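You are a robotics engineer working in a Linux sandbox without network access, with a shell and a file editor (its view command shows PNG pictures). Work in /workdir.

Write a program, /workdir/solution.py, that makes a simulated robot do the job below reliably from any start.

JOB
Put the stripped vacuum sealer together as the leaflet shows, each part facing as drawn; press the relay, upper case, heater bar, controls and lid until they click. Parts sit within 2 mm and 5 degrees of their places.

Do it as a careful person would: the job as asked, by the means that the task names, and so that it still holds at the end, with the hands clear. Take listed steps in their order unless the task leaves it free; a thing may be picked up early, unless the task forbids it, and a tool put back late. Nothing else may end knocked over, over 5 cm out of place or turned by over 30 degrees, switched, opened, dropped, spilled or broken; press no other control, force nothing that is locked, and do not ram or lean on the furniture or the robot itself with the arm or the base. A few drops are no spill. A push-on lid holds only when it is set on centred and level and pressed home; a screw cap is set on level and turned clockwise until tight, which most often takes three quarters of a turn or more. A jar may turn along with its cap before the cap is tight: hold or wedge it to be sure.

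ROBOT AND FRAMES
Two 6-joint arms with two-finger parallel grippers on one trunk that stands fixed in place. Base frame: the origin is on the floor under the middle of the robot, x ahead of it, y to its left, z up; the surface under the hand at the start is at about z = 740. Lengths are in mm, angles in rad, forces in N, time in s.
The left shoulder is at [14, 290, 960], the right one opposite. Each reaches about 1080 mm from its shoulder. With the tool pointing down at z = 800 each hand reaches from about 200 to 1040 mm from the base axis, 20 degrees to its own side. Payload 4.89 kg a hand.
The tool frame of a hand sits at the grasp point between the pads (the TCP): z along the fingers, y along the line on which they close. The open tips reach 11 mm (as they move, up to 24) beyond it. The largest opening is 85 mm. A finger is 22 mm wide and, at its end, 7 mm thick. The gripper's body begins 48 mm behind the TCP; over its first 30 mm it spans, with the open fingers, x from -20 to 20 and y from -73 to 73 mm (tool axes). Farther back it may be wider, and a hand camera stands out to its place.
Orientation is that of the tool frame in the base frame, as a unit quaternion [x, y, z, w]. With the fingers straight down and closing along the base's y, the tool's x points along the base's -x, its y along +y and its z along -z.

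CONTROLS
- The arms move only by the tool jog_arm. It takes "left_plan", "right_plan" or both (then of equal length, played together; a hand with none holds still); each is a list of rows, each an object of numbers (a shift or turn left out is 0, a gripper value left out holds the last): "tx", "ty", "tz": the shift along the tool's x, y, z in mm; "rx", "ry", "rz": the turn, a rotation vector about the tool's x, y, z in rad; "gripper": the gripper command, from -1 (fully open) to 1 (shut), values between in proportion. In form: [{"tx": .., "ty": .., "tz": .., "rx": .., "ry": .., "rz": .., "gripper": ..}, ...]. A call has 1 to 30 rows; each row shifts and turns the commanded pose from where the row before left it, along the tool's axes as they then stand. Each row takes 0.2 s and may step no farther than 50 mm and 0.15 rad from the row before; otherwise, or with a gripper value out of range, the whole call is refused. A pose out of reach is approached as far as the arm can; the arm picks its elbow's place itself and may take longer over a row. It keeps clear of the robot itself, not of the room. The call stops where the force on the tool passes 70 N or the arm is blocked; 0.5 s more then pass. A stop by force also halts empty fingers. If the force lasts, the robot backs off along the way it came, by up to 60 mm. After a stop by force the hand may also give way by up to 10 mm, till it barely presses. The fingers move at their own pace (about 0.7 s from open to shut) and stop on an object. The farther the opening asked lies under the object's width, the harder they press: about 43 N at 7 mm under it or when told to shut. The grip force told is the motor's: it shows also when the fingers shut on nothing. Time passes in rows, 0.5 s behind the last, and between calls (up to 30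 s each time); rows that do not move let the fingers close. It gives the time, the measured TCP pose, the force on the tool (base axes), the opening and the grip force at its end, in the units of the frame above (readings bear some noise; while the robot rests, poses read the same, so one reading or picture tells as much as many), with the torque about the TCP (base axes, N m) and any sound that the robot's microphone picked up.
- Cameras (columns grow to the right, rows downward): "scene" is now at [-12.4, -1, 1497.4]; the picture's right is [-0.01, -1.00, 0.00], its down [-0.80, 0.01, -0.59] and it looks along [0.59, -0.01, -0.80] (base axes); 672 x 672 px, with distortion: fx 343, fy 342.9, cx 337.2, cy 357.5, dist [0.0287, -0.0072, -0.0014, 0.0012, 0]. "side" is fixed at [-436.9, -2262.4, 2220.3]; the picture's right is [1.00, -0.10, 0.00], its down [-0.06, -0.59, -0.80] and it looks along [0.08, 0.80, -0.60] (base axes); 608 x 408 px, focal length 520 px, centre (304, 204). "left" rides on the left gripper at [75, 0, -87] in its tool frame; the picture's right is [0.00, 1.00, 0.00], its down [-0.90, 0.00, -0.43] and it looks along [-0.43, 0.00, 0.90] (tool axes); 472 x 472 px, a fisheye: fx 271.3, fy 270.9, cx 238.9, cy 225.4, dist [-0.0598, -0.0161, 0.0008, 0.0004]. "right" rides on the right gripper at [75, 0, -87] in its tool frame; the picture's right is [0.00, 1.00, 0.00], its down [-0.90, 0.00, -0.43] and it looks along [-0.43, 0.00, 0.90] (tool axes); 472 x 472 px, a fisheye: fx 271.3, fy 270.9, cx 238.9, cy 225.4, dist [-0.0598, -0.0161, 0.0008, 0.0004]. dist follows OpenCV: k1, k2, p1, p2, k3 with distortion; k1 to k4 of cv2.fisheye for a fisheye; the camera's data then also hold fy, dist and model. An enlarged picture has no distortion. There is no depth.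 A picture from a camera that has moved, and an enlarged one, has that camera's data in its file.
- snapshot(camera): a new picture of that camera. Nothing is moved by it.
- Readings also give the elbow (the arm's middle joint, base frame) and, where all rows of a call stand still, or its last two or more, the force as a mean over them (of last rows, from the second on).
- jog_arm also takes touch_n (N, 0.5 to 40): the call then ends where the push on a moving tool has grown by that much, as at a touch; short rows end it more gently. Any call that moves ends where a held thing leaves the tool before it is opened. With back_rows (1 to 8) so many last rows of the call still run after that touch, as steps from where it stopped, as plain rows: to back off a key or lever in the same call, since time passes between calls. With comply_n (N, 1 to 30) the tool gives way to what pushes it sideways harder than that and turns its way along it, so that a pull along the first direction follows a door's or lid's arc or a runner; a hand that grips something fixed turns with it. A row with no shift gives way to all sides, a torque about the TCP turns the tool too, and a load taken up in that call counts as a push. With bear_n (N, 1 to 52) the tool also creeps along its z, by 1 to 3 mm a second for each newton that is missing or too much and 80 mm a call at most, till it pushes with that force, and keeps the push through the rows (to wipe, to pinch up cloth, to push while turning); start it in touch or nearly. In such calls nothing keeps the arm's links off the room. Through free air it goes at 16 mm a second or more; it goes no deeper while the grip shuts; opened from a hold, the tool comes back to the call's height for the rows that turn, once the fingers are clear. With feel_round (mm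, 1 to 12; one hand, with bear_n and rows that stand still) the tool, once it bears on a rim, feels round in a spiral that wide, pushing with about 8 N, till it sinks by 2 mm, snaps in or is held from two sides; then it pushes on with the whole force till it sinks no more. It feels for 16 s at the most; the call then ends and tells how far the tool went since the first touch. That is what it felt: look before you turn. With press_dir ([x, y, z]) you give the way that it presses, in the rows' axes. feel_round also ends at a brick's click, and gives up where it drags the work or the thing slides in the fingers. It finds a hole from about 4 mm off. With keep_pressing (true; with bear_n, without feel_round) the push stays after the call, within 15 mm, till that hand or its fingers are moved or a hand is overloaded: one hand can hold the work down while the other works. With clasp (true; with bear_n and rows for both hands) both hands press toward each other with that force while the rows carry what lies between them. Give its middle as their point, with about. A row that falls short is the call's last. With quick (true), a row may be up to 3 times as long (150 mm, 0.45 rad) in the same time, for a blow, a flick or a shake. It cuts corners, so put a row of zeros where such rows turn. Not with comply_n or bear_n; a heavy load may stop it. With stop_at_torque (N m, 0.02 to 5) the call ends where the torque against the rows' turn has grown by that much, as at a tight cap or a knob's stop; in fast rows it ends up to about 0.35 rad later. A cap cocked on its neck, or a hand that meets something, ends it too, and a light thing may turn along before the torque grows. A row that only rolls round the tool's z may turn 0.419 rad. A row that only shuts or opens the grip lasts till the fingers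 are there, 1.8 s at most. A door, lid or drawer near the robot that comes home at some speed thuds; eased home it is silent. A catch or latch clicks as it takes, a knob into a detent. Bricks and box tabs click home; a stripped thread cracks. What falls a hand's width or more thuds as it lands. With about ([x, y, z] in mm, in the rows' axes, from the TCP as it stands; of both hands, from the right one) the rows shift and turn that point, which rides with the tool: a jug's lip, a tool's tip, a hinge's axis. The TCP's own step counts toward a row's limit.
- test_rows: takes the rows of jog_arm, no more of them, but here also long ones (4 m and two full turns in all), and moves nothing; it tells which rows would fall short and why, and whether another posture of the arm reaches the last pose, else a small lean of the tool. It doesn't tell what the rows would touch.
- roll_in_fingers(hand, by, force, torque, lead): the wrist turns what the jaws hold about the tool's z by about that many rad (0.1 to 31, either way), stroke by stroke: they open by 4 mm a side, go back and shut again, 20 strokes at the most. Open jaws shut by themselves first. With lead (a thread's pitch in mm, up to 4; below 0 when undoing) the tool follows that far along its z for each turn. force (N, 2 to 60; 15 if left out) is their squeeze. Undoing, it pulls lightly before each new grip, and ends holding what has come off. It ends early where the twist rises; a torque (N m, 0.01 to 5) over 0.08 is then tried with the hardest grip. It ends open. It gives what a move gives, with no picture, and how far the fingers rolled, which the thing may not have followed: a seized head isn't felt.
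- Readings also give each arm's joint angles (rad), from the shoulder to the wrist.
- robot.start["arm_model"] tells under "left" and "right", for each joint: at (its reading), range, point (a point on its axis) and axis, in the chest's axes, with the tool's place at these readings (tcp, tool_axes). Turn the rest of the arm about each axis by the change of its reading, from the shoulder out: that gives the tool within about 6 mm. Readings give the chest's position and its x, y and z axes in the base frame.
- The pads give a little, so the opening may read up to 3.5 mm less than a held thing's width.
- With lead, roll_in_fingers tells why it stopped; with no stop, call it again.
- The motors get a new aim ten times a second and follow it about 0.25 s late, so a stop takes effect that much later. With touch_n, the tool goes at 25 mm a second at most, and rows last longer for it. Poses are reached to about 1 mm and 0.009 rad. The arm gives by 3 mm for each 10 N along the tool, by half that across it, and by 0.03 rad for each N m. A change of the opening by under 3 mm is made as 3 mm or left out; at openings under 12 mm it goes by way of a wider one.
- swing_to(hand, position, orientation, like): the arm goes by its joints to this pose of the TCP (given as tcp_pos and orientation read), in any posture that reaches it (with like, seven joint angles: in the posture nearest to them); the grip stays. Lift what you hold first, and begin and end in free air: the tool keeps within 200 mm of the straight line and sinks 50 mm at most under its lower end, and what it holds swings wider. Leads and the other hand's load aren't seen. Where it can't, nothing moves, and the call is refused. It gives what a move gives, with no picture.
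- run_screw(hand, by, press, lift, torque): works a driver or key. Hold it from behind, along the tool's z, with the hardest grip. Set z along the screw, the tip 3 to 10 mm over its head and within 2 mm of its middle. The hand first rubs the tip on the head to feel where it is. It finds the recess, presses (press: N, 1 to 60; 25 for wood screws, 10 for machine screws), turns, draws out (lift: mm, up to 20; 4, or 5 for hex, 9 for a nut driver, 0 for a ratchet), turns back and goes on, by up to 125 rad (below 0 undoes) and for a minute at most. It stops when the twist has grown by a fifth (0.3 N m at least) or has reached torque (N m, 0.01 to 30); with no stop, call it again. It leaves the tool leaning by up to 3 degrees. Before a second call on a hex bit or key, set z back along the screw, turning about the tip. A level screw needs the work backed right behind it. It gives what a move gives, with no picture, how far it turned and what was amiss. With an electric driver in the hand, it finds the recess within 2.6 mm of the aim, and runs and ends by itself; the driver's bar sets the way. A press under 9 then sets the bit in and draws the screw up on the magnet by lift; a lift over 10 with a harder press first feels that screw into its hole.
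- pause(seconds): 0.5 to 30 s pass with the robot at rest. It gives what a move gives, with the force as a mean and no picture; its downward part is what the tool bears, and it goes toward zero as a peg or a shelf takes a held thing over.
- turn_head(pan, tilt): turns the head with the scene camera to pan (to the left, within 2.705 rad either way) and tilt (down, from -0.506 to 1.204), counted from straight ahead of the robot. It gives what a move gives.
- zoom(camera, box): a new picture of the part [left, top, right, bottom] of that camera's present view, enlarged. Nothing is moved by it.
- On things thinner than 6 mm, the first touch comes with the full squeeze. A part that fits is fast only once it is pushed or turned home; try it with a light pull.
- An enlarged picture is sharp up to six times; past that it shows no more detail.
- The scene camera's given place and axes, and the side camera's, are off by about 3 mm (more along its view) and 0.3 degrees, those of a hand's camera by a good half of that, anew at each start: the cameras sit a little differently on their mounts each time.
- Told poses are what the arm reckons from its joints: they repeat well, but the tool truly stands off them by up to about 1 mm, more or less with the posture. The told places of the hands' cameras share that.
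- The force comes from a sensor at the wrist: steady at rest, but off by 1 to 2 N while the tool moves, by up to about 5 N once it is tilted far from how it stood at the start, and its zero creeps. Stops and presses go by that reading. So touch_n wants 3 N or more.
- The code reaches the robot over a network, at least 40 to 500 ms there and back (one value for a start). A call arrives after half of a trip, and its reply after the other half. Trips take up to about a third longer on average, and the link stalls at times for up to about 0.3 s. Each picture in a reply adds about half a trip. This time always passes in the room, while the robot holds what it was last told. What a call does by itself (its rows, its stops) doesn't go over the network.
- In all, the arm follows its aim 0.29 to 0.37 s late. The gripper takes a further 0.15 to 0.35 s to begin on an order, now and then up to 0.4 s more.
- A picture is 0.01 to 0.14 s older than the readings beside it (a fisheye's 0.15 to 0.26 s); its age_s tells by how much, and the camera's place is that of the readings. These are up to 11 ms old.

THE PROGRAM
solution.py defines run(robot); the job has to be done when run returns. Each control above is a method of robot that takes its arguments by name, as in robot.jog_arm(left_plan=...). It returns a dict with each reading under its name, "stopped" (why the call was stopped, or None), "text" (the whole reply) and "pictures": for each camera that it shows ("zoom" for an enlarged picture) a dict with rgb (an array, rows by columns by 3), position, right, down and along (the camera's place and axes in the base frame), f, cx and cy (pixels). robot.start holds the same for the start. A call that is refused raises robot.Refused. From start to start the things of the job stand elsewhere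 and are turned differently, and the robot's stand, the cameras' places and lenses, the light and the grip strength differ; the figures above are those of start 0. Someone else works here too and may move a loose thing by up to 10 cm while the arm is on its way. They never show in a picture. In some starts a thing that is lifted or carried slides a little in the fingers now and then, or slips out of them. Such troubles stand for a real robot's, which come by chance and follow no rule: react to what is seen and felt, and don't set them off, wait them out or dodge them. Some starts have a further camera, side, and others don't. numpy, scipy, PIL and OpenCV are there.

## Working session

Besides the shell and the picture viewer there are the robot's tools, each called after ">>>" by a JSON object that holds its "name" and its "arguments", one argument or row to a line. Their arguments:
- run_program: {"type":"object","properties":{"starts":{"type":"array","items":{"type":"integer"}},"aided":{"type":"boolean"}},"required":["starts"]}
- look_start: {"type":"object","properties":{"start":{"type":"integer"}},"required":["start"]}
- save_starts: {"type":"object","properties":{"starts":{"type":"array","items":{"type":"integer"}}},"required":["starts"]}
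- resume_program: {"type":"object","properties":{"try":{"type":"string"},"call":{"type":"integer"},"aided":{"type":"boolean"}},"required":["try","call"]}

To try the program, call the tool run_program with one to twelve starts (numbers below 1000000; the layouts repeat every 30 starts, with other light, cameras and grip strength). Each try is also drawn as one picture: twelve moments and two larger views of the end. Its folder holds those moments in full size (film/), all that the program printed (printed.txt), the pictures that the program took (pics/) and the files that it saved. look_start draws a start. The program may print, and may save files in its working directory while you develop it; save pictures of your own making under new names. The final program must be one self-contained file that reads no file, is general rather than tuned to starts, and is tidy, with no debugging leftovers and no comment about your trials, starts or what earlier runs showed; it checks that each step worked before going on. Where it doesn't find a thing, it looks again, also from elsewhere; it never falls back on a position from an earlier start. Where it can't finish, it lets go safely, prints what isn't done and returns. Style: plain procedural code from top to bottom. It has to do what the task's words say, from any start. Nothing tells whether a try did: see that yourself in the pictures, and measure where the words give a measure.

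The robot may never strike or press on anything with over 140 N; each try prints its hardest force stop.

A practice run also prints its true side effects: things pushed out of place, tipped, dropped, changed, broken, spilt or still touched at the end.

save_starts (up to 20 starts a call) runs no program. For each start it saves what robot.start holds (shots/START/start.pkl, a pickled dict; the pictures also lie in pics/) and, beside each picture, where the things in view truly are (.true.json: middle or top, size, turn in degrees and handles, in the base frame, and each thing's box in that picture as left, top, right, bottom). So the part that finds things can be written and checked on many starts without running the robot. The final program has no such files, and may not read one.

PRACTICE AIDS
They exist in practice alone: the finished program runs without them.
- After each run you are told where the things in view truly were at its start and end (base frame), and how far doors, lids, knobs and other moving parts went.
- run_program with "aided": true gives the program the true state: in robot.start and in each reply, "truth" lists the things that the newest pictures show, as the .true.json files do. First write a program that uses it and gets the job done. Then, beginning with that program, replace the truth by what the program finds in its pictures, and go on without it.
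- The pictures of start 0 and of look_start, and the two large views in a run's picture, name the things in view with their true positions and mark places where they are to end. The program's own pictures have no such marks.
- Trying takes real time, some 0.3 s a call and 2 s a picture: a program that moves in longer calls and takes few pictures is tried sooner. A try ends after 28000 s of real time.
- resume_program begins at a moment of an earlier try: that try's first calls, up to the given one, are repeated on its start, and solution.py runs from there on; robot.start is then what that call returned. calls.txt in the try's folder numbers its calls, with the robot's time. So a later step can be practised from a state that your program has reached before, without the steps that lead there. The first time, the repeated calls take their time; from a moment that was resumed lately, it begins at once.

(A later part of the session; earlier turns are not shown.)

```bash
cd /workdir; cat src/d_hand.py; cat src/e_table.py; cat dev/lib.py dev/mont.py
```

```text
# ---------------------------------------------------------------- the hand and arm
# The hand's shape is given in its tool frame.

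SIDE = {'left': 1, 'right': -1}
PAD_WIDTH, PAD_LENGTH, PAD_THICK, PAD_CORNER = 21.8, 37.2, 6.62, 4.6


def tip(opening):
    """How far the fingertips reach beyond the TCP."""
    return np.sqrt(57.5 ** 2 - (opening / 2 - 5.6) ** 2) - 33.2


def hand_boxes(opening):
    """Pads, their backs, knuckles, links, palm, body and camera, each as (x, y, length, width, low, high)."""
    end, half = tip(opening), opening / 2
    finger = [(PAD_WIDTH, half, half + PAD_THICK, end - PAD_LENGTH, end),
              (15, half + PAD_THICK, half + 13.5, end - 38, end - 8),
              (27, half + 3, half + 34, end - 55, end - 38), (38, 0.6 * half + 3, 70, -100, end - 55)]
    return ([(0, s * (inner + outer) / 2, length, outer - inner, low, high)
             for s in (-1, 1) for length, inner, outer, low, high in finger]
            + [(0, 0, 40, 60, -92, -48), (0, 0, 76, 76, -200, -92), (80, 0, 38, 30, -125, -83)])


def hand_model(opening):
    """The fingers, with those edges of the pads that the hand's camera sees."""
    x, end, root = PAD_WIDTH / 2, tip(opening), tip(opening) - PAD_LENGTH
    bend, rim = end - PAD_CORNER, end - 0.725 * PAD_CORNER
    pieces = [block(*box, drawn=False) for box in hand_boxes(opening)[:-2]]
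    for s in (-1, 1):
        inner, layer, outer = s * (opening / 2 + np.array([0, 1.6, PAD_THICK]))
        pieces += [lines([(x, y, root), (x, y, bend)], False, (1, 0, 0)) for y in (inner, layer, outer)]
        pieces += 3 * [lines([(x, inner, z), (x, outer, z)], False, (1, 0, 0)) for z in (root, rim)]
        pieces += [lines([(x - PAD_CORNER, inner, end), (PAD_CORNER - x, inner, end)], False, (0, -s, 0)),
                   lines([(-x, inner, bend), (-x, inner, root)], False, (0, -s, 0))]
    return shape(pieces, 1.0)


def box_points(middle, size, spacing):
    steps = [np.linspace(-0.5, 0.5, int(extent / spacing) + 2) for extent in size]
    shares = np.stack(np.meshgrid(*steps), -1).reshape(-1, 3)
    return middle + size * shares[np.abs(shares).max(1) == 0.5]


def hand_points(opening):
    return np.vstack([box_points(np.array([x, y, (low + high) / 2]), np.array([length, width, high - low]),
                                 8 if high > 0 else 25) for x, y, length, width, low, high in hand_boxes(opening)])


def tool_pose(place, yaw, tilt=0.0):
    """A pose with the fingers down, closing along a level line; a positive tilt raises the camera's side."""
    return pose(place, spin((0, 0, yaw)) @ np.diag([-1.0, 1, -1]) @ spin((0, tilt, 0)))


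def yaw_and_tilt(frame):
    return np.arctan2(-frame[0, 1], frame[1, 1]), np.arctan2(frame[2, 0], -frame[2, 2])


def wrist(hand, frame):
    """For a tool pose: the wrist's three joints, how far the arm is stretched, and the last joint's roll."""
    base = np.array([60, 420 * SIDE[hand], 960])
    outer = frame[:3, 3] - 242 * frame[:3, 2]
    out = (outer - base)[:2]
    heading = np.arctan2(out[1], out[0]) + SIDE[hand] * np.arcsin(133.3 / max(np.linalg.norm(out), 134))
    across = np.array([-np.sin(heading), np.cos(heading), 0])
    axis = unit(np.cross(frame[:3, 2], across))
    inner = outer - 100 * axis
    forearm = inner + 133.3 * SIDE[hand] * across
    return dict(joints=np.array([outer, inner, forearm]), stretch=np.linalg.norm(forearm - base),
                roll=np.arctan2(-axis @ frame[:3, 1], -axis @ frame[:3, 0]))


def between(hand, start, end, pace, turn):
    """Evenly spaced poses up to the end pose; the yaw goes round the way that the wrist allows."""
    (yaw, tilt), (last_yaw, last_tilt) = yaw_and_tilt(start), yaw_and_tilt(end)
    swing = wrap(last_yaw - yaw)
    swing += 2 * np.pi * np.round((wrist(hand, end)['roll'] - wrist(hand, start)['roll'] - swing) / (2 * np.pi))
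    shift = end[:3, 3] - start[:3, 3]
    count = int(max(np.linalg.norm(shift) / pace, np.hypot(swing, last_tilt - tilt) / turn)) + 1
    return [tool_pose(start[:3, 3] + share * shift, yaw + share * swing, tilt + share * (last_tilt - tilt))
            for share in np.arange(1, count) / count] + [end]


def rows_through(hand, start, frames, pace, turn):
    path = [start]
    for frame in frames:
        path += between(hand, path[-1], frame, pace, turn)
    steps = [inverse(a) @ b for a, b in zip(path, path[1:])]
    return [dict(zip(('tx', 'ty', 'tz', 'rx', 'ry', 'rz'), map(float, np.r_[step[:3, 3], spin_of(step)])))
            for step in steps]


# ---------------------------------------------------------------- moving and looking
# The job is a dict that holds the robot, its newest readings and all that has been found out.


class Hitch(Exception):
    """A step did not come off and has to be taken again."""


def here(job, hand):
    return pose(job['read'][hand + '_tcp_pos'], Rotation.from_quat(job['read'][hand + '_orientation']).as_matrix())


def aimed(job, hand):
    """The hand's pose, with the orientation that it was last given unless it has strayed from that."""
    now = here(job, hand)
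    if np.linalg.norm(spin_of(job['aim'][hand].T @ now[:3, :3])) > 0.025:
        job['aim'][hand] = now[:3, :3]
    return pose(now[:3, 3], job['aim'][hand])


def width(job, hand):
    return job['read'][hand + '_width']


def raised(frame, by):
    return flat(0, 0, by) @ frame


def jog(job, hand, rows, **options):
    """Play the rows; tells why they were stopped, if they were."""
    for first in range(0, len(rows), 30):
        reply = job['robot'].jog_arm(**{hand + '_plan': rows[first:first + 30]}, **options)
        job['read'].update(reply)
        job['clicks'] += 'click' in reply['text']
        if reply['stopped']:
            return reply['stopped']
    return None


def finger_row(opening):
    return dict(gripper=float(np.clip(1 - opening / 42.5, -1, 1)))


def grip(job, hand, opening):
    jog(job, hand, [finger_row(opening)])


def move(job, hand, frames, opening=None, pace=45, settle=False, **options):
    rows = rows_through(hand, aimed(job, hand), frames, pace, 0.13)
    if opening is not None:
        rows[0].update(finger_row(opening))
    stopped = jog(job, hand, rows + [{}] * (2 * settle), **options)
    if not stopped:
        job['aim'][hand] = frames[-1][:3, :3]
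    return stopped


def shift(job, hand, by, **options):
    """Go straight by whole millimetres, which is the step in which the arm settles."""
    return move(job, hand, [pose(np.round(by)) @ aimed(job, hand)], **options)


def trim(job, hand, frame, point=(0, 0, 0), **options):
    """A small move to a pose in the arm's own steps, which brings a point of the tool frame nearest to its place."""
    now, start = here(job, hand), aimed(job, hand)
    turn = spin(np.round(spin_of(frame @ inverse(now)) / TURN_STEP) * TURN_STEP)
    by = carry(frame, point) - turn @ now[:3, :3] @ point - now[:3, 3]
    return move(job, hand, [pose(start[:3, 3] + np.round(by), turn @ start[:3, :3])], **options)


TURN_STEP = np.radians(0.5)


def in_reach(job, hand, frames):
    rows = rows_through(hand, aimed(job, hand), frames, 250, 0.7)
    try:
        return 'fall short' not in job['robot'].test_rows(**{hand + '_plan': rows})['text']
    except job['robot'].Refused:
        return False


def lens_pixels(lens, camera, points):
    """Where points lie in a camera's whole, distorted picture."""
    local = carry(inverse(camera), points).reshape(-1, 1, 3)
    local[..., 2] = np.maximum(local[..., 2], 1)
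    matrix = np.array([[lens['f'], 0, lens['cx']], [0, lens.get('fy', lens['f']), lens['cy']], [0, 0, 1]])
    model = cv2.fisheye if lens.get('model') == 'fisheye' else cv2
    bend = np.array(lens.get('dist', np.zeros(4)), float)
    return model.projectPoints(local, np.zeros(3), np.zeros(3), matrix, bend)[0][:, 0]


def enlarge(job, camera, middle, side):
    size = np.array(job['lens'][camera]['rgb'].shape[1::-1])
    side = int(np.clip(side, size.min() / 6 + 1, 0.72 * size.min()))
    left, top = (int(n) for n in np.clip(middle - side / 2, 0, size - side))
    return job['robot'].zoom(camera=camera, box=[left, top, left + side, top + side])['pictures']['zoom']


def look(job, hand, points, margin):
    """An enlarged view from the hand's camera that takes in the points and a margin round them."""
    camera = here(job, hand) @ job['mount'][hand]
    spread = np.vstack([points + margin * way for way in ((1, 0, 0), (-1, 0, 0), (0, 1, 0), (0, -1, 0))])
    lens = job['lens'][hand]
    pixels = np.clip(lens_pixels(lens, camera, spread), 0, lens['rgb'].shape[1::-1])
    low, high = pixels.min(0), pixels.max(0)
    return make_view(enlarge(job, hand, (low + high) / 2, max(high - low)), camera)


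def fingers(job, hand):
    return hand_model(width(job, hand)), here(job, hand)


def calibrate(job, hand):
    """Find where the hand's camera truly sits by looking at the pads, and its tint by looking at the table."""
    picture = job['lens'][hand] = job['robot'].snapshot(camera=hand)['pictures'][hand]
    job['mount'][hand] = told = inverse(here(job, hand)) @ camera_frame(picture)
    job['cast'][hand] = colour_cast(picture['rgb'][40:240, 100:-100])
    model, tool = fingers(job, hand)
    views = [look(job, hand, carry(tool, model['points'][s * model['points'][:, 1] > 0]), 5) for s in (-1, 1)]
    found, merit = max((fit(views, model, tool @ pose(offset), [2.5] * 3 + [0.003] * 3, (1.2, 0.8, 0.5, 0.3, 0.2, 0.1))
                        for offset in box_points(np.zeros(3), np.array([4.0, 4, 6]), 3.5)), key=lambda entry: entry[1])
    if merit > 0.7:
        job['mount'][hand] = inverse(found) @ tool @ told
    return merit > 0.7


# ---------------------------------------------------------------- what lies on the table
# A thing is a dict with its kind and its pose, which is None while it is lost.

TABLE = 740.0
NEAR, FAR, CELL = np.array([220, -700]), np.array([1080, 760]), 4
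PARKS = {'high': (470, 330, 1220), 'aside': (420, 660, 1030)}
QUARTER = np.pi / 2
TURNS = [(0, 0, 0), (QUARTER, 0, 0), (0, QUARTER, 0), (np.pi, 0, 0)]
USUAL_TURN = {'relay': TURNS[1], 'catch': TURNS[2]}


def model_of(job, thing):
    return job['built'] if thing is job['case'] else MODELS[thing['kind']]


def middle_of(job, thing):
    return carry(thing['pose'], model_of(job, thing)['middle'])


def placed_things(job, but=None):
    return [thing for thing in [job['case'], *job['loose']] if thing is not but and thing['pose'] is not None]


def gaps(model, frame, points):
    """How far points lie outside a model's bounding box."""
    return (np.abs(carry(inverse(frame), points) - model['middle']) - model['size'] / 2).max(-1)


def clutter_under(job, points):
    return look_up(job['clutter'], (points[..., :2] + job['slant'] - NEAR) / CELL)


def crowding(job, points, but=None):
    """How much points run into or come near other things; 0 where they are well clear."""
    cost = np.clip(TABLE + clutter_under(job, points) + 5 - points[:, 2], 0, 40)
    cost = 0.05 * cost[clutter_under(job, points) > 0].sum() + 20 * np.maximum(TABLE + 0.5 - points[:, 2], 0).sum()
    for thing in placed_things(job, but):
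        cost += 0.05 * (np.clip(7 - gaps(model_of(job, thing), thing['pose'], points), 0, 12) ** 2).sum()
    return cost


def strain(job, hand, frame):
    """How near a tool pose brings the arm to its limits or its wrist to the table; 0 where it is at ease."""
    arm = wrist(hand, frame)
    low = TABLE + 110 + clutter_under(job, arm['joints']) - arm['joints'][:, 2]
    return (5 * max(arm['stretch'] - 795, 0) + 2000 * max(abs(arm['roll']) - 2.8, 0)
            + 2 * np.clip(low, 0, 60).sum())


def skyline(job, points, but=None):
    """The height of whatever stands under or just beside each point."""
    heights = TABLE + clutter_under(job, points)
    for thing in placed_things(job, but):
        corners = carry(thing['pose'], box_points(model_of(job, thing)['middle'], model_of(job, thing)['size'], 1e3))
        level = np.column_stack([points[:, :2], np.full(len(points), corners[:, 2].mean())])
        over = gaps(model_of(job, thing), thing['pose'], level) < 15
        heights[over] = np.maximum(heights[over], corners[:, 2].max())
    return heights


def flight(job, hand, end, load=None, but=None):
    """Poses that lead up, across and down to the end pose, clear of everything; a load is points in the tool frame."""
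    start = aimed(job, hand)
    points = hand_points(85 if load is None else width(job, hand))
    points = points if load is None else np.vstack([points, load])
    level = 0
    for frame in [start, *between(hand, start, end, 25, 0.25)]:
        swept = carry(frame, points)
        level = max(level, frame[2, 3] + (skyline(job, swept, but) - swept[:, 2]).max() + (30 if load is None else 14))
    return [raised(frame, max(level - frame[2, 3], 0)) for frame in (start, end)] + [end]


def park(job, hand, place):
    if job['parked'].get(hand) != place:
        x, y, z = PARKS[place]
        start, end = aimed(job, hand), tool_pose((x, SIDE[hand] * y, z), 0)
        up, over, _ = flight(job, hand, raised(end, -max(z - max(start[2, 3], TABLE + 200), 0)))
        move(job, hand, [up, pose((*(0.6 * up[:2, 3] + 0.4 * end[:2, 3]), over[2, 3]), up[:3, :3]), end], opening=70,
             settle=True)
        job['parked'][hand] = place


def take_turn(job, hand):
    """Get the other hand out of this one's way."""
    for other in SIDE:
        if other != hand:
            park(job, other, 'aside')
    job['parked'][hand] = None


def head_view(job):
    """The whole table as the head's camera sees it."""
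    lens = job['lens']['scene']
    pixels = lens_pixels(lens, camera_frame(lens), [(x, y, TABLE) for x in (NEAR[0], FAR[0]) for y in (NEAR[1], FAR[1])])
    low, high = np.maximum(pixels.min(0), 0), np.minimum(pixels.max(0), lens['rgb'].shape[1::-1])
    side = max((high - low) / (4, 2)) + 4
    columns, rows = (np.linspace(low[k] + side / 2, high[k] - side / 2, n) for k, n in enumerate((4, 2)))
    picture = mosaic([enlarge(job, 'scene', np.array([x, y]), side) for y in rows for x in columns])
    return make_view(picture, pose((*-job['slant'], 0)) @ camera_frame(picture))


def map_clutter(job, view, sheet):
    """Bound the height of all that is neither bare table nor a known part. Only leaflets, which lean back, are tall."""
    strange = (sheet['maps'][CHANNELS['wood'], 1:-1, 1:-1] < 0.25).astype(np.uint8)
    for thing in placed_things(job):
        model = model_of(job, thing)
        corners = carry(thing['pose'], box_points(model['middle'], model['size'] + 10, 1e3))
        cv2.fillConvexPoly(strange, cv2.convexHull(project(sheet, corners).astype(np.int32)), 0)
    strange = cv2.morphologyEx(strange, cv2.MORPH_OPEN, np.ones((3, 3), np.uint8))
    strange = cv2.morphologyEx(strange, cv2.MORPH_CLOSE, np.ones((5, 5), np.uint8))
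    cells = grid(NEAR, FAR, CELL, TABLE).reshape(-1, (FAR[0] - NEAR[0]) // CELL + 1, 3) - (*job['slant'], 0)
    layers = np.cumprod([look_up(strange, project(sheet, cells + (0, 0, z))) for z in range(0, 270, 10)], 0)
    count = np.cumsum(layers[0], 1)
    depth = CELL * (count - np.maximum.accumulate(np.where(layers[0], 0, count), 1))
    heights = np.minimum(10 * layers.sum(0), np.maximum(1.7 * depth, 110)).astype(np.float32)
    job['clutter'] = cv2.dilate(heights, np.ones((3, 3), np.uint8))


def survey(job, place='high', wanted=None):
    """With the arms parked, see whether the known things still lie where they did, and search for the others.
    The wanted thing is searched for on any of its sides."""
    for hand in SIDE:
        park(job, hand, place)
    view = head_view(job)
    sheet = chart(view, job['cast'].setdefault('scene', colour_cast(view['rgb'])), 2)
    places = grid(NEAR + 30, FAR - 30, 4, TABLE)
    finds = []
    for thing in [job['case'], *job['loose']]:
        model, found = model_of(job, thing), []
        step = 4 if model['size'][:2].min() < 100 else 8
        if thing['pose'] is not None:
            middle = middle_of(job, thing)
            rest = pose((-middle[0], -middle[1], -TABLE)) @ thing['pose']
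            found = sightings(view, sheet, model, [rest], grid(middle - 12, middle + 12, step, TABLE), step, most=4)
        if not found or found[0][0] < 0.4:
            turns = TURNS if thing is wanted else [USUAL_TURN.get(thing['kind'], TURNS[0])]
            likely = likely_places(sheet, model, places[(places[:, :2] % step < 4).all(1)])
            found += sightings(view, sheet, model, [resting(model, turn) for turn in turns], likely, step, most=10)
        finds += [(rating, thing, frame) for rating, frame in found]
    for thing in placed_things(job):
        thing['pose'] = None
    for rating, thing, frame in sorted(finds, key=lambda find: -find[0]):
        model = model_of(job, thing)
        middle = carry(frame, model['middle'])
        refuted = any(kind == thing['kind'] and np.linalg.norm(middle - spot) < 15 for kind, spot in job['refuted'])
        taken = any(gaps(model_of(job, other), other['pose'], middle) < 3 or gaps(model, frame, middle_of(job, other)) < 3
                    for other in placed_things(job))
        if thing['pose'] is None and rating > 0.2 and not refuted and not taken:
            thing.update(pose=frame, rating=rating)
    map_clutter(job, view, sheet)
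import sys,pickle,json,time,glob,os
os.environ['OMP_NUM_THREADS']=os.environ['OPENBLAS_NUM_THREADS']='1'
sys.path.insert(0,'/workdir/dev')
for _f in sorted(glob.glob('/workdir/src/*.py')): exec(compile(open(_f).read(),_f,'exec'))
from mont import mont
np.set_printoptions(precision=2,suppress=True,linewidth=200)
NM={'lower case':'lower case','upper case':'upper case','transformer':'transformer','small pump':'pump','air valve':'valve','air filter':'filter','air pipe':'pipe','control board':'board','drip tray':'tray','oblong gasket':'gasket','relay':'relay','heater bar':'heater','lid catch':'catch','green key top':'green key','orange key top':'orange key'}
def true_pose(t):
    m=MODELS[NM[t['name']]];R=spin((0,0,np.radians(t['yaw'])))
    if t['tilt']>45: R=R@(spin((np.pi/2,0,0)) if t['name']=='relay' else spin((0,np.pi/2,0)))
    return pose((*t['centre'][:2],740))@resting(m,spin_of(R))
def draw(view,items,others=(),gam=0.7,s=1,im=None):
    if im is None:
        im=(255*(view['rgb']/255.)**gam).astype('u1')
        if s!=1: im=cv2.resize(im,None,fx=s,fy=s,interpolation=cv2.INTER_CUBIC)
    for model,frame in items:
        seen,pts,px,n=edges_in(view,model,frame,others)
        if len(px):
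            o,m=match(view,px,n,1.5)
            for p,k in zip(px,m):
                cv2.circle(im,tuple(int(round(x)) for x in ((p+.5)*s-.5)*16),14,(0,255,0) if k>.4 else (255,0,0),-1,cv2.LINE_AA,4)
    return im
import sys,pickle,cv2,numpy as np
def mont(ims,cols,path,scale=1,labels=None):
    ims=[cv2.resize(i,None,fx=scale,fy=scale,interpolation=cv2.INTER_AREA) if scale!=1 else i.copy() for i in ims]
    H=max(i.shape[0] for i in ims);W=max(i.shape[1] for i in ims)
    ims=[cv2.copyMakeBorder(i,0,H-i.shape[0],0,W-i.shape[1],cv2.BORDER_CONSTANT) for i in ims]
    if labels:
        for i,l in zip(ims,labels): cv2.putText(i,str(l),(4,14),0,0.45,(255,255,0),1,cv2.LINE_AA)
    while len(ims)%cols: ims.append(np.zeros_like(ims[0]))
    g=np.vstack([np.hstack(ims[i:i+cols]) for i in range(0,len(ims),cols)])
    cv2.imwrite(path,g[...,::-1])
if __name__=='__main__':
    L=pickle.load(open(sys.argv[1],'rb'))
    sel=[(i,p) for i,p in enumerate(L) if any(p['tag'].startswith(t) for t in sys.argv[2].split(','))]
    g=float(sys.argv[5]) if len(sys.argv)>5 else 1
    mont([(255*(p['rgb']/255.)**g).astype(np.uint8) for i,p in sel],int(sys.argv[3]),'/workdir/pics/m.png',float(sys.argv[4]),[f"{i} {p['tag']}" for i,p in sel])
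```

View /workdir/start0/pics/000_scene.png

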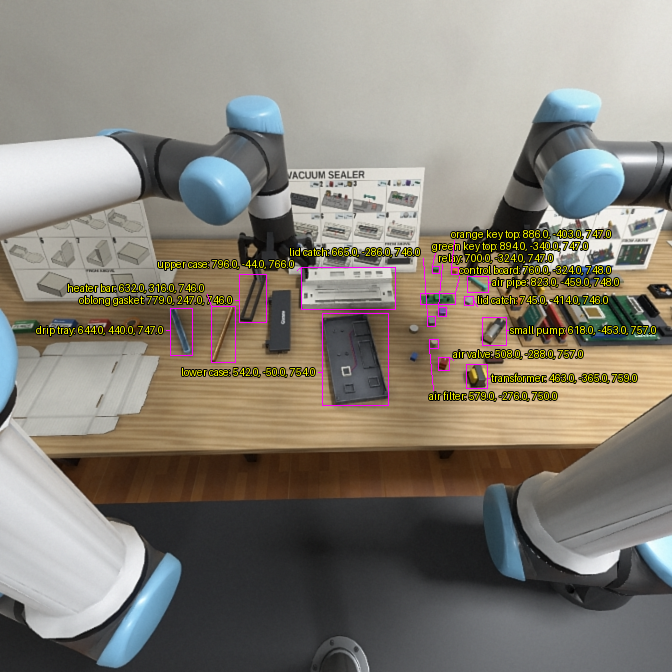

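```bash
cd /workdir; cat dev/xlib.py dev/e5.py; cat dev/c3.py; ls pics runs; ls runs/007_start0; cat runs/007_start0/calls.txt | head -20; cat shots/0/pics/*scene*.true.json | head -c 2500
```

```text
import numpy as np, cv2, pickle, time
from scipy.spatial.transform import Rotation as Ro
np.set_printoptions(precision=2, suppress=True, linewidth=200)
S={}
LOG=[]
def upd(r):
    for k,v in r.items():
        if k not in('pictures',): S[k]=v
    return r
def pose(h):
    return np.array(S[h+'_tcp_pos'],float), Ro.from_quat(S[h+'_orientation']).as_matrix()
def Rz(a): return Ro.from_rotvec([0,0,a]).as_matrix()
def Ry(a): return Ro.from_rotvec([0,a,0]).as_matrix()
def Rx(a): return Ro.from_rotvec([a,0,0]).as_matrix()
DOWN=np.diag([-1.,1,-1])
def down(yaw,tilt=0): return Rz(np.radians(yaw))@DOWN@Ry(np.radians(tilt))
def rows_to(p0,R0,p1,R1,step=45,turn=0.14,n=None,g=None):
    rv=Ro.from_matrix(R0.T@R1).as_rotvec()
    if n is None: n=int(max(1,np.ceil(np.linalg.norm(p1-p0)/step),np.ceil(np.linalg.norm(rv)/turn)))
    rows=[];R=R0
    for i in range(n):
        t=R.T@(p1-p0)/n
        row=dict(tx=t[0],ty=t[1],tz=t[2],rx=rv[0]/n,ry=rv[1]/n,rz=rv[2]/n)
        row={k:float(v) for k,v in row.items()}
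        if g is not None: row['gripper']=float(g)
        rows.append(row); R=R@Ro.from_rotvec(rv/n).as_matrix()
    return rows
def move(robot,h,p,R=None,g=None,**kw):
    p0,R0=pose(h); p=np.array(p,float)
    if R is None: R=R0
    k2={k:kw.pop(k) for k in ('step','turn','n') if k in kw}
    rows=rows_to(p0,R0,p,R,g=g,**k2)
    for i in range(0,len(rows),30):
        r=upd(robot.jog_arm(**{h+'_plan':rows[i:i+30]},**kw))
    p1,R1=pose(h)
    print('move',h,p,'err',p1-p,np.degrees(Ro.from_matrix(R1@R.T).as_rotvec()),'F',S[h+'_contact_force'],'w',S[h+'_width'],S[h+'_gripper_force'],'stop',r['stopped'],'t',S['t'])
    return r
def grip(robot,h,g):
    r=upd(robot.jog_arm(**{h+'_plan':[dict(gripper=float(g))]}))
    print('grip',h,g,'w',S[h+'_width'],S[h+'_gripper_force'],'t',S['t'])
    return r
def fish(h,P):
    p,R=pose(h)
    q=R.T@(np.atleast_2d(P)-p).T-np.array([[75],[0],[-88.]])
    c=np.array([[0,1,0],[-.903,0,-.43],[-.43,0,.903]])@q
    r=np.hypot(c[0],c[1]); th=np.arctan2(r,c[2])
    d=th*(1-.0598*th**2-.0161*th**4+.0008*th**6+.0004*th**8)
    return np.stack([238.9+271.3*d*c[0]/np.maximum(r,1e-9),225.4+270.9*d*c[1]/np.maximum(r,1e-9)],1)
def zoom_at(robot,h,P,rad,tag=''):
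    P=np.array(P,float)
    pts=P+rad*np.array([[1,0,0],[-1,0,0],[0,1,0],[0,-1,0],[0,0,1],[0,0,-1]])
    u=fish(h,pts); c=fish(h,P)[0]; s=min(235,max(39.5,np.abs(u-c).max()))
    c=np.clip(c,s,472-s)
    return zoom(robot,h,[c[0]-s,c[1]-s,c[0]+s,c[1]+s],tag)
def zoom(robot,h,box,tag=''):
    r=robot.zoom(camera=h,box=[int(round(x)) for x in box])
    pic=dict(r['pictures']['zoom']); pic['tag']=tag; pic['box']=box; pic['hand']=h
    if h!='scene': pic['tcp'],pic['R']=pose(h); pic['width']=S[h+'_width']; pic['joints']=S[h+'_joint angles']
    pic['truth']=r.get('truth')
    LOG.append(pic)
    return pic
def save(): pickle.dump(LOG,open('log.pkl','wb'))
def G(w): return float(np.clip(1-2*w/85,-1,1))
def spx(p,P):
    A=np.column_stack([p[k] for k in('right','down','along')]);q=(np.array(P,float)-p['position'])@A
    return cv2.projectPoints(q,np.zeros(3),np.zeros(3),np.array([[p['f'],0,p['cx']],[0,p['fy'],p['cy']],[0,0,1]]),np.array(p['dist']))[0][:,0]
def run(robot):
    upd(robot.start)
    for h,s in (('left',1),('right',-1)):
        move(robot,h,[420,s*660,1030],down(0))
    upd(robot.turn_head(pan=0,tilt=0.9))
    upd(robot.pause(seconds=0.5)); p=dict(robot.snapshot(camera='scene')['pictures']['scene'],tag='scene');LOG.append(p)
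    u=spx(p,[(x,y,740) for x in(230,1080) for y in (-680,720)])
    lo,hi=u.min(0),u.max(0);side=(hi-lo)[0]/4+4;print(lo,hi,side)
    for y in np.linspace(lo[1],hi[1]-side,2):
        for x in np.linspace(lo[0],hi[0]-side,4): zoom(robot,'scene',np.clip([x,y,x+side,y+side],0,672),'tile')
    c=spx(p,[(900,S['left_tcp_pos'][1]*0+1.0*(robot.start['left_tcp_pos'][1]+robot.start['right_tcp_pos'][1])/2+80,880)])[0];s=.29*p['f']
    zoom(robot,'scene',[c[0]-s,c[1]-s,c[0]+s,c[1]+s],'leaflet')
    for h,s in (('left',1),('right',-1)):
        for w,b in ((70,[115,150,365,400]),(24,[165,200,315,350])):
            grip(robot,h,G(w)); upd(robot.pause(seconds=0.5)); zoom(robot,h,b,'pads')
        move(robot,h,[330,s*330,900],down(0))
        for w,b in ((70,[115,150,365,400]),(24,[165,200,315,350])):
            grip(robot,h,G(w)); upd(robot.pause(seconds=0.5)); zoom(robot,h,b,'pads2')
        move(robot,h,[420,s*660,1030],down(0))
    if abs(robot.start['left_tcp_pos'][0]-550.5)<.3:
        h='right'
        move(robot,h,[520,-100,1100],down(0))
        for R in (down(0,-50),down(-90)):
            move(robot,h,[620,0,1150],R)
            r=robot.test_rows(right_plan=rows_to(*pose(h),np.array([1620,0,1150.]),down(30),n=4));print({k:v for k,v in r.items() if k!='pictures'})
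            r=robot.test_rows(right_plan=rows_to(*pose(h),np.array([620,0,1100.]),down(30),n=4));print({k:v for k,v in r.items() if k!='pictures'})
        p=dict(robot.snapshot(camera='scene')['pictures']['scene'],tag='scene2')
        for R,ws in ((down(0,-20),(85,40,14,0)),(down(90),(30,))):
            move(robot,h,[620,0,1150],R)
            for w in ws:
                grip(robot,h,G(w)); upd(robot.pause(seconds=0.5))
                c=spx(p,[np.array([620,0,1150])-R[:,2]*70])[0];s=75
                q=zoom(robot,'scene',[c[0]-s,c[1]-s,c[0]+s,c[1]+s],'grip');q['tcp'],q['R']=pose(h);q['width']=S[h+'_width']
    save()
from lib import *
for s in map(int,sys.argv[1:]):
    L=pickle.load(open(f'runs/007_start{s}/log.pkl','rb'))
    t0=time.time()
    v=make_view(mosaic([p for p in L if p['tag']=='tile']))
    cast=colour_cast(v['rgb']);sh=chart(v,cast,2)
    T=json.load(open(f'shots/{s}/pics/000_scene.true.json'))['things']
    out=[];best=[]
    for k,m in MODELS.items():
        t1=time.time()
        step=float(np.clip(m['size'][:2].min()/9,4,8))
        P=likely_places(sh,m,grid((230,-650),(1050,720),step,740))
        rests=[resting(m,{'relay':(np.pi/2,0,0),'catch':(0,np.pi/2,0)}.get(k,(0,0,0)))]
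        f=sightings(v,sh,m,rests,P,step,most=10 if k=='catch' else 6)
        u=[]
        for r,F in f:
            if all(np.linalg.norm(carry(F,m['middle'])-carry(G,m['middle']))>12 for _,G in u): u.append((r,F))
        tr=[true_pose(t) for t in T if NM[t['name']]==k]
        n=2 if k=='catch' else 1
        best+=[(m,F) for r,F in u[:n]]
        e=['%.0f%s'%(min(np.linalg.norm(carry(F,m['middle'])-carry(G,m['middle'])) for G in tr),'' if k in('relay','catch') or any(alike(m,F,G,25) for G in tr) else '!!') for r,F in u[:n]] if tr else '-'
        out.append('%s %s e%s'%(k[:5],'/'.join('%.0f'%(100*r) for r,F in u[:n+1]),','.join(e))+(' %.0fs'%(time.time()-t1) if time.time()-t1>2 else ''))
    print(s,cast,'%.0fs'%(time.time()-t0),'; '.join(out),flush=True)
    cv2.imwrite(f'pics/s{s}.png',draw(v,best)[:,300:2200,::-1])
pics:
all_scene.png
m.png
m1.png
m2.png
n.png
s0.png
s1.png
s2.png
s3.png
s4.png
s5.png
s6.png
s7.png
s8.png
s9.png

runs:
002_start0
003_start0
004_start0
005_start0
006_start0
007_start0
007_start1
007_start2
007_start3
007_start4
007_start5
007_start6
007_start7
007_start8
007_start9
calls.txt
film
film.png
log.pkl
pics
printed.txt
solution.py
1 3.5 s jog_arm
2 6.0 s jog_arm
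3 7.3 s turn_head
4 8.6 s pause
5 8.8 s snapshot
6 9.2 s zoom
7 9.7 s zoom
8 10.1 s zoom
9 10.5 s zoom
10 10.9 s zoom
11 11.3 s zoom
12 11.7 s zoom
13 12.1 s zoom
14 12.5 s zoom
15 14.2 s jog_arm
16 15.5 s pause
17 15.8 s zoom
18 17.6 s jog_arm
19 18.9 s pause
20 19.2 s zoom
{"time_s": 0.0, "things": [{"name": "lower case", "centre": [542.0, -50.0, 754.0], "size": [280.0, 132.0, 28.0], "yaw": -173.0, "tilt": 0, "foot_top_z": [740.0, 768.0], "box": [322, 313, 388, 405]}, {"name": "transformer", "centre": [463.0, -365.0, 759.0], "size": [46.0, 36.0, 38.0], "yaw": -179.0, "tilt": 0, "foot_top_z": [740.0, 778.0], "box": [466, 364, 487, 388]}, {"name": "small pump", "centre": [618.0, -453.0, 757.0], "size": [84.0, 28.0, 35.0], "yaw": -41.0, "tilt": 0, "foot_top_z": [740.0, 775.0], "box": [482, 317, 506, 345]}, {"name": "air valve", "centre": [508.0, -288.0, 757.0], "size": [22.0, 18.0, 35.0], "yaw": -26.0, "tilt": 0, "foot_top_z": [740.0, 775.0], "box": [438, 357, 449, 370]}, {"name": "air filter", "centre": [579.0, -276.0, 750.0], "size": [18.0, 18.0, 20.0], "yaw": 5.0, "tilt": 0, "foot_top_z": [740.0, 760.0], "box": [429, 339, 438, 348]}, {"name": "air pipe", "centre": [823.0, -459.0, 748.0], "size": [73.0, 13.0, 17.0], "yaw": 33.0, "tilt": 0, "foot_top_z": [740.0, 757.0], "box": [467, 276, 488, 292]}, {"name": "control board", "centre": [760.0, -324.0, 748.0], "size": [100.0, 36.0, 16.0], "yaw": -89.0, "tilt": 0, "foot_top_z": [740.0, 756.0], "box": [420, 293, 455, 304]}, {"name": "drip tray", "centre": [644.0, 440.0, 747.0], "size": [180.0, 16.0, 14.0], "yaw": 27.0, "tilt": 0, "foot_top_z": [740.0, 754.0], "box": [170, 308, 192, 355]}, {"name": "oblong gasket", "centre": [779.0, 247.0, 746.0], "size": [200.0, 36.0, 12.0], "yaw": 173.0, "tilt": 0, "foot_top_z": [740.0, 752.0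], "box": [239, 274, 266, 322]}, {"name": "relay", "centre": [700.0, -324.0, 747.0], "size": [20.0, 15.0, 20.0], "yaw": 82.0, "tilt": 90, "foot_top_z": [740.0, 755.0], "box": [438, 307, 446, 316]}, {"name": "upper case", "centre": [796.0, -44.0, 766.0], "size": [280.0, 132.0, 52.0], "yaw": -89.0, "tilt": 0, "foot_top_z": [740.0, 792.0], "box": [301, 267, 395, 309]}, {"name": "heater bar", "centre": [632.0, 316.0, 746.0], "size": [200.0, 10.0, 12.0], "yaw": -6.0, "tilt": 0, "foot_top_z": [740.0, 752.0], "box": [211, 306, 235, 362]}, {"name": "lid catch", "centre": [665.0, -286.0, 746.0], "size": [12.0, 24.0, 18.0], "yaw": 93.0, "tilt": 90, "foot_top_z": [740.0, 752.0], "box": [427, 316, 435, 326]}, {"name": "lid catch", "centre": [745.0, -414.0, 746.0], "size": [12.0, 24.0, 18.0], "yaw": 51.0, "tilt": 90, "foot_top_z": [740.0, 752.0], "box": [464, 296, 473, 305]}, {"name": "green key top", "centre": [894.0, -340.0, 747.0], "size": [20.0, 14.0, 14.0], "yaw": 78
```

```bash
cd /workdir; python3 -c "
import pickle,cv2
L=pickle.load(open('runs/005_start0/log.pkl','rb'))
print([(i,p['tag']) for i,p in enumerate(L)])
L=pickle.load(open('runs/006_start0/log.pkl','rb'))
print([(i,p['tag']) for i,p in enumerate(L)])
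L=pickle.load(open('runs/007_start0/log.pkl','rb'))
p=[p for p in L if p['tag']=='leaflet'][0]
cv2.imwrite('pics/m.png',cv2.resize(p['rgb'][...,::-1],None,fx=1.6,fy=1.6,interpolation=cv2.INTER_CUBIC))
"; ls runs/00[234]*; cat runs/006_start0/printed.txt | head -40
```

```text
[(0, 'transformer'), (1, 'valve'), (2, 'blue'), (3, 'display'), (4, 'filter'), (5, 'pump'), (6, 'knob'), (7, 'catchA'), (8, 'relay'), (9, 'catchB'), (10, 'board'), (11, 'green'), (12, 'pipe'), (13, 'board'), (14, 'catchB'), (15, 'relay'), (16, 'catchA'), (17, 'knob'), (18, 'pump'), (19, 'filter'), (20, 'display'), (21, 'blue'), (22, 'valve'), (23, 'transformer'), (24, 'transformer'), (25, 'valve'), (26, 'blue'), (27, 'display'), (28, 'filter'), (29, 'pump'), (30, 'knob'), (31, 'catchA'), (32, 'relay'), (33, 'catchB'), (34, 'board'), (35, 'pipe'), (36, 'green'), (37, 'board'), (38, 'catchB'), (39, 'relay'), (40, 'catchA'), (41, 'knob'), (42, 'pump'), (43, 'filter'), (44, 'display'), (45, 'blue'), (46, 'valve'), (47, 'transformer'), (48, 'lower'), (49, 'lower'), (50, 'lower'), (51, 'lower'), (52, 'lower'), (53, 'lower'), (54, 'lower'), (55, 'lower'), (56, 'lower'), (57, 'lower'), (58, 'lower'), (59, 'lower'), (60, 'lower'), (61, 'lower'), (62, 'lower'), (63, 'lower'), (64, 'upper'), (65, 'upper'), (66, 'upper'), (67, 'upper'), (68, 'upper'), (69, 'upper'), (70, 'upper'), (71, 'upper'), (72, 'upper'), (73, 'upper'), (74, 'upper'), (75, 'upper'), (76, 'tray'), (77, 'tray'), (78, 'heater'), (79, 'heater'), (80, 'gasket'), (81, 'lid'), (82, 'tray'), (83, 'tray'), (84, 'heater'), (85, 'heater'), (86, 'gasket'), (87, 'gasket'), (88, 'lid'), (89, 'lid'), (90, 'tray'), (91, 'tray'), (92, 'heater'), (93, 'heater'), (94, 'gasket'), (95, 'gasket'), (96, 'lid'), (97, 'lid'), (98, 'tray'), (99, 'tray'), (100, 'heater'),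 (101, 'heater'), (102, 'gasket'), (103, 'lid')]
[(0, 'pads'), (1, 'pads'), (2, 'pads'), (3, 'pads'), (4, 'pads'), (5, 'pads'), (6, 'lowobl'), (7, 'lowobl'), (8, 'lowobl'), (9, 'lowobl'), (10, 'lowobl'), (11, 'lowobl'), (12, 'lowobl'), (13, 'lowobl'), (14, 'lowobl'), (15, 'lowobl'), (16, 'lowobl'), (17, 'lowobl'), (18, 'lowobl'), (19, 'lowobl'), (20, 'lowobl'), (21, 'lowobl'), (22, 'lowobl'), (23, 'lowobl'), (24, 'lowobl'), (25, 'lowobl'), (26, 'lowobl'), (27, 'upobl'), (28, 'upobl'), (29, 'upobl'), (30, 'upobl'), (31, 'upobl'), (32, 'upobl'), (33, 'upobl'), (34, 'upobl'), (35, 'upobl'), (36, 'upobl'), (37, 'upheld'), (38, 'upheld'), (39, 'under'), (40, 'under'), (41, 'under'), (42, 'lidobl'), (43, 'lidobl'), (44, 'lidheld'), (45, 'lidunder'), (46, 'lidunder'), (47, 'lidunder'), (48, 'lidunder')]
runs/002_start0:
calls.txt
film
film.png
pics
printed.txt
solution.py

runs/003_start0:
calls.txt
film
film.png
log.pkl
pics
printed.txt
solution.py

runs/004_start0:
calls.txt
film
film.png
pics
printed.txt
solution.py
move left [ 500.  620. 1000.] err [-0.5  0.1 -0.9] [-0.23  0.    0.  ] F [1.1, -0.3, 0.2] w 85.2 0.1 stop None t 3.3
move right [ 500. -620. 1000.] err [-0.4 -0.9  0.4] [0.23 0.   0.  ] F [0.6, 0.3, 0.0] w 85.2 0.0 stop None t 5.6
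move right [ 400. -520.  900.] err [0.1 0.3 0.1] [-0.11 -0.11  0.  ] F [0.9, 0.0, 0.1] w 85.2 0.1 stop None t 9.1
grip right -0.41176470588235303 w 60.5 0.1 t 10.6
grip right 0.05882352941176472 w 40.3 0.2 t 14.0
grip right 0.5294117647058824 w 20.1 0.0 t 17.2
grip right -1 w 85.2 0.1 t 21.0
move left [400. 540. 900.] err [-0.1  1.1  0.3] [ 0.   -0.11  0.  ] F [0.9, -0.1, 0.1] w 85.2 0.0 stop None t 22.8
grip left -0.41176470588235303 w 60.5 0.1 t 24.5
grip left 0.05882352941176472 w 40.3 0.1 t 27.7
grip left 0.5294117647058824 w 20.5 0.0 t 31.1
grip left -1 w 85.2 0.0 t 34.6
move right [ 500. -200.  900.] err [ 0.6  0.1 -0.4] [-0.39  0.34  0.13] F [1.0, 0.1, -0.6] w 85.2 0.0 stop None t 37.1
rot [-4.01 -5.99  3.11]
rot [-4.01 -5.99  3.11]
rot [-4.01 -5.99  3.11]
rot [-3.38  2.93  2.34]
move right [ 500. -100.  900.] err [0.  0.4 0.4] [-0.15  0.06 -0.11] F [0.7, -0.2, -0.5] w 85.2 0.0 stop None t 44.8
move right [500.  -99.6 900.4] err [-0.3 -0.4  0.3] [ 0.22 -0.14 -0.26] F [0.7, -0.1, 0.5] w 85.2 0.0 stop None t 47.4
move right [500.  -99.6 900.4] err [0.2 0.3 0. ] [-0.07 -0.09  0.36] F [0.5, -1.1, -0.9] w 85.2 0.0 stop None t 49.9
move right [648.81  -7.68 861.77] err [ 0.29 -0.32  0.13] [ 0.2   0.27 -0.34] F [1.6, -0.6, -1.1] w 85.2 0.1 stop None t 51.7
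move right [634.87 103.45 861.77] err [-0.37  0.05 -0.57] [-0.03  0.06  0.2 ] F [1.0, -0.6, -0.4] w 85.2 0.0 stop None t 54.9
move right [376.89  71.08 861.77] err [-0.39 -0.28  0.23] [-0.   -0.1   0.22] F [2.0, -0.8, -0.6] w 85.2 0.1 stop None t 58.7
move right [390.84 -40.04 861.77] err [-0.64  0.04 -0.07] [-0.01 -0.43 -0.31] F [1.2, 0.0, -0.7] w 85.2 0.1 stop None t 61.9
move right [430.52 -18.94 854.77] err [ 0.38  0.14 -0.17] [-0.15  0.28  0.16] F [0.3, -0.3, -0.2] w 85.2 0.1 stop None t 64.9
move right [462.12  50.53 854.77] err [0.08 0.07 0.73] [-0.21  0.19  0.17] F [1.6, -0.6, -0.5] w 85.2 0.1 stop None t 67.9
move right [520.04  54.77 854.77] err [-0.34 -0.47  0.13] [-0.13 -0.21 -0.35] F [1.3, -0.9, -0.5] w 85.2 0.0 stop None t 70.9
move right [ 500. -100.  900.] err [ 0.5 -0.3 -0.7] [ 0.25 -0.04  0.02] F [1.1, 0.0, -0.2] w 85.2 0.1 stop None t 74.5
move right [ 500.5 -100.3  899.3] err [-0.1  0.   0.5] [0.11 0.02 0.04] F [0.7, -0.1, -0.2] w 85.2 0.0 stop None t 77.9
move right [ 596.66 -119.53  861.77] err [ 0.14 -0.07 -0.47] [-0.2   0.32  0.04] F [0.9, -0.1, 0.3] w 85.2 0.2 stop None t 79.5
move right [582.72  -8.4  861.77] err [-0.62 -0.2  -0.07] [-0.21 -0.14 -0.1 ] F [-0.2, -1.1, 0.4] w 85.2 0.1 stop None t 82.8
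move right [324.74 -40.76 861.77] err [ 0.26 -0.24  0.63] [ 0.01 -0.1  -0.07] F [0.9, -1.5, 0.0] w 85.2 0.0 stop None t 86.8
move right [ 338.68 -151.89  861.77] err [-0.08 -0.01 -0.07] [0.31 0.07 0.1 ] F [0.7, -0.1, 0.3] w 85.2 0.1 stop None t 90.0
move right [ 378.36 -130.79  854.77] err [-0.16 -0.51 -0.47] [-0.03  0.01  0.05] F [0.2, -1.1, 0.0] w 85.2 0.0 stop None t 93.0
move right [409.96 -61.31 854.77] err [-0.26  0.21  0.23] [-0.33 -0.16 -0.12] F [0.5, -1.0, 0.0] w 85.2 0.1 stop None t 96.0
move right [467.88 -57.07 854.77] err [-0.18  0.17 -0.07] [-0.11  0.45  0.06] F [0.8, -0.8, 0.5] w 85.2 0.1 stop None t 99.0
move right [ 500. -100.  900.] err [-0.1 -0.1 -0.4] [0.09 0.13 0.02] F [1.1, -0.7, 0.0] w 85.2 0.0 stop None t 102.0
move right [ 499.9 -100.1  899.6] err [0.  0.  0.2] [-0.07 -0.09 -0.21] F [0.7, -0.2, -0.4] w 85.2 0.1 stop None t 105.4
move right [ 708.51 -171.68  861.77] err [0.49 0.48 0.23] [-0.16  0.07  0.22] F [-0.2, 0.1, 0.5] w 85.2 0.1 stop None t 107.3
move right [694.56 -60.56 861.77] err [-0.26  0.16 -0.27] [-0.29 -0.12  0.2 ] F [0.3, 0.4, 0.4] w 85.2 0.0 stop None t 110.5
```

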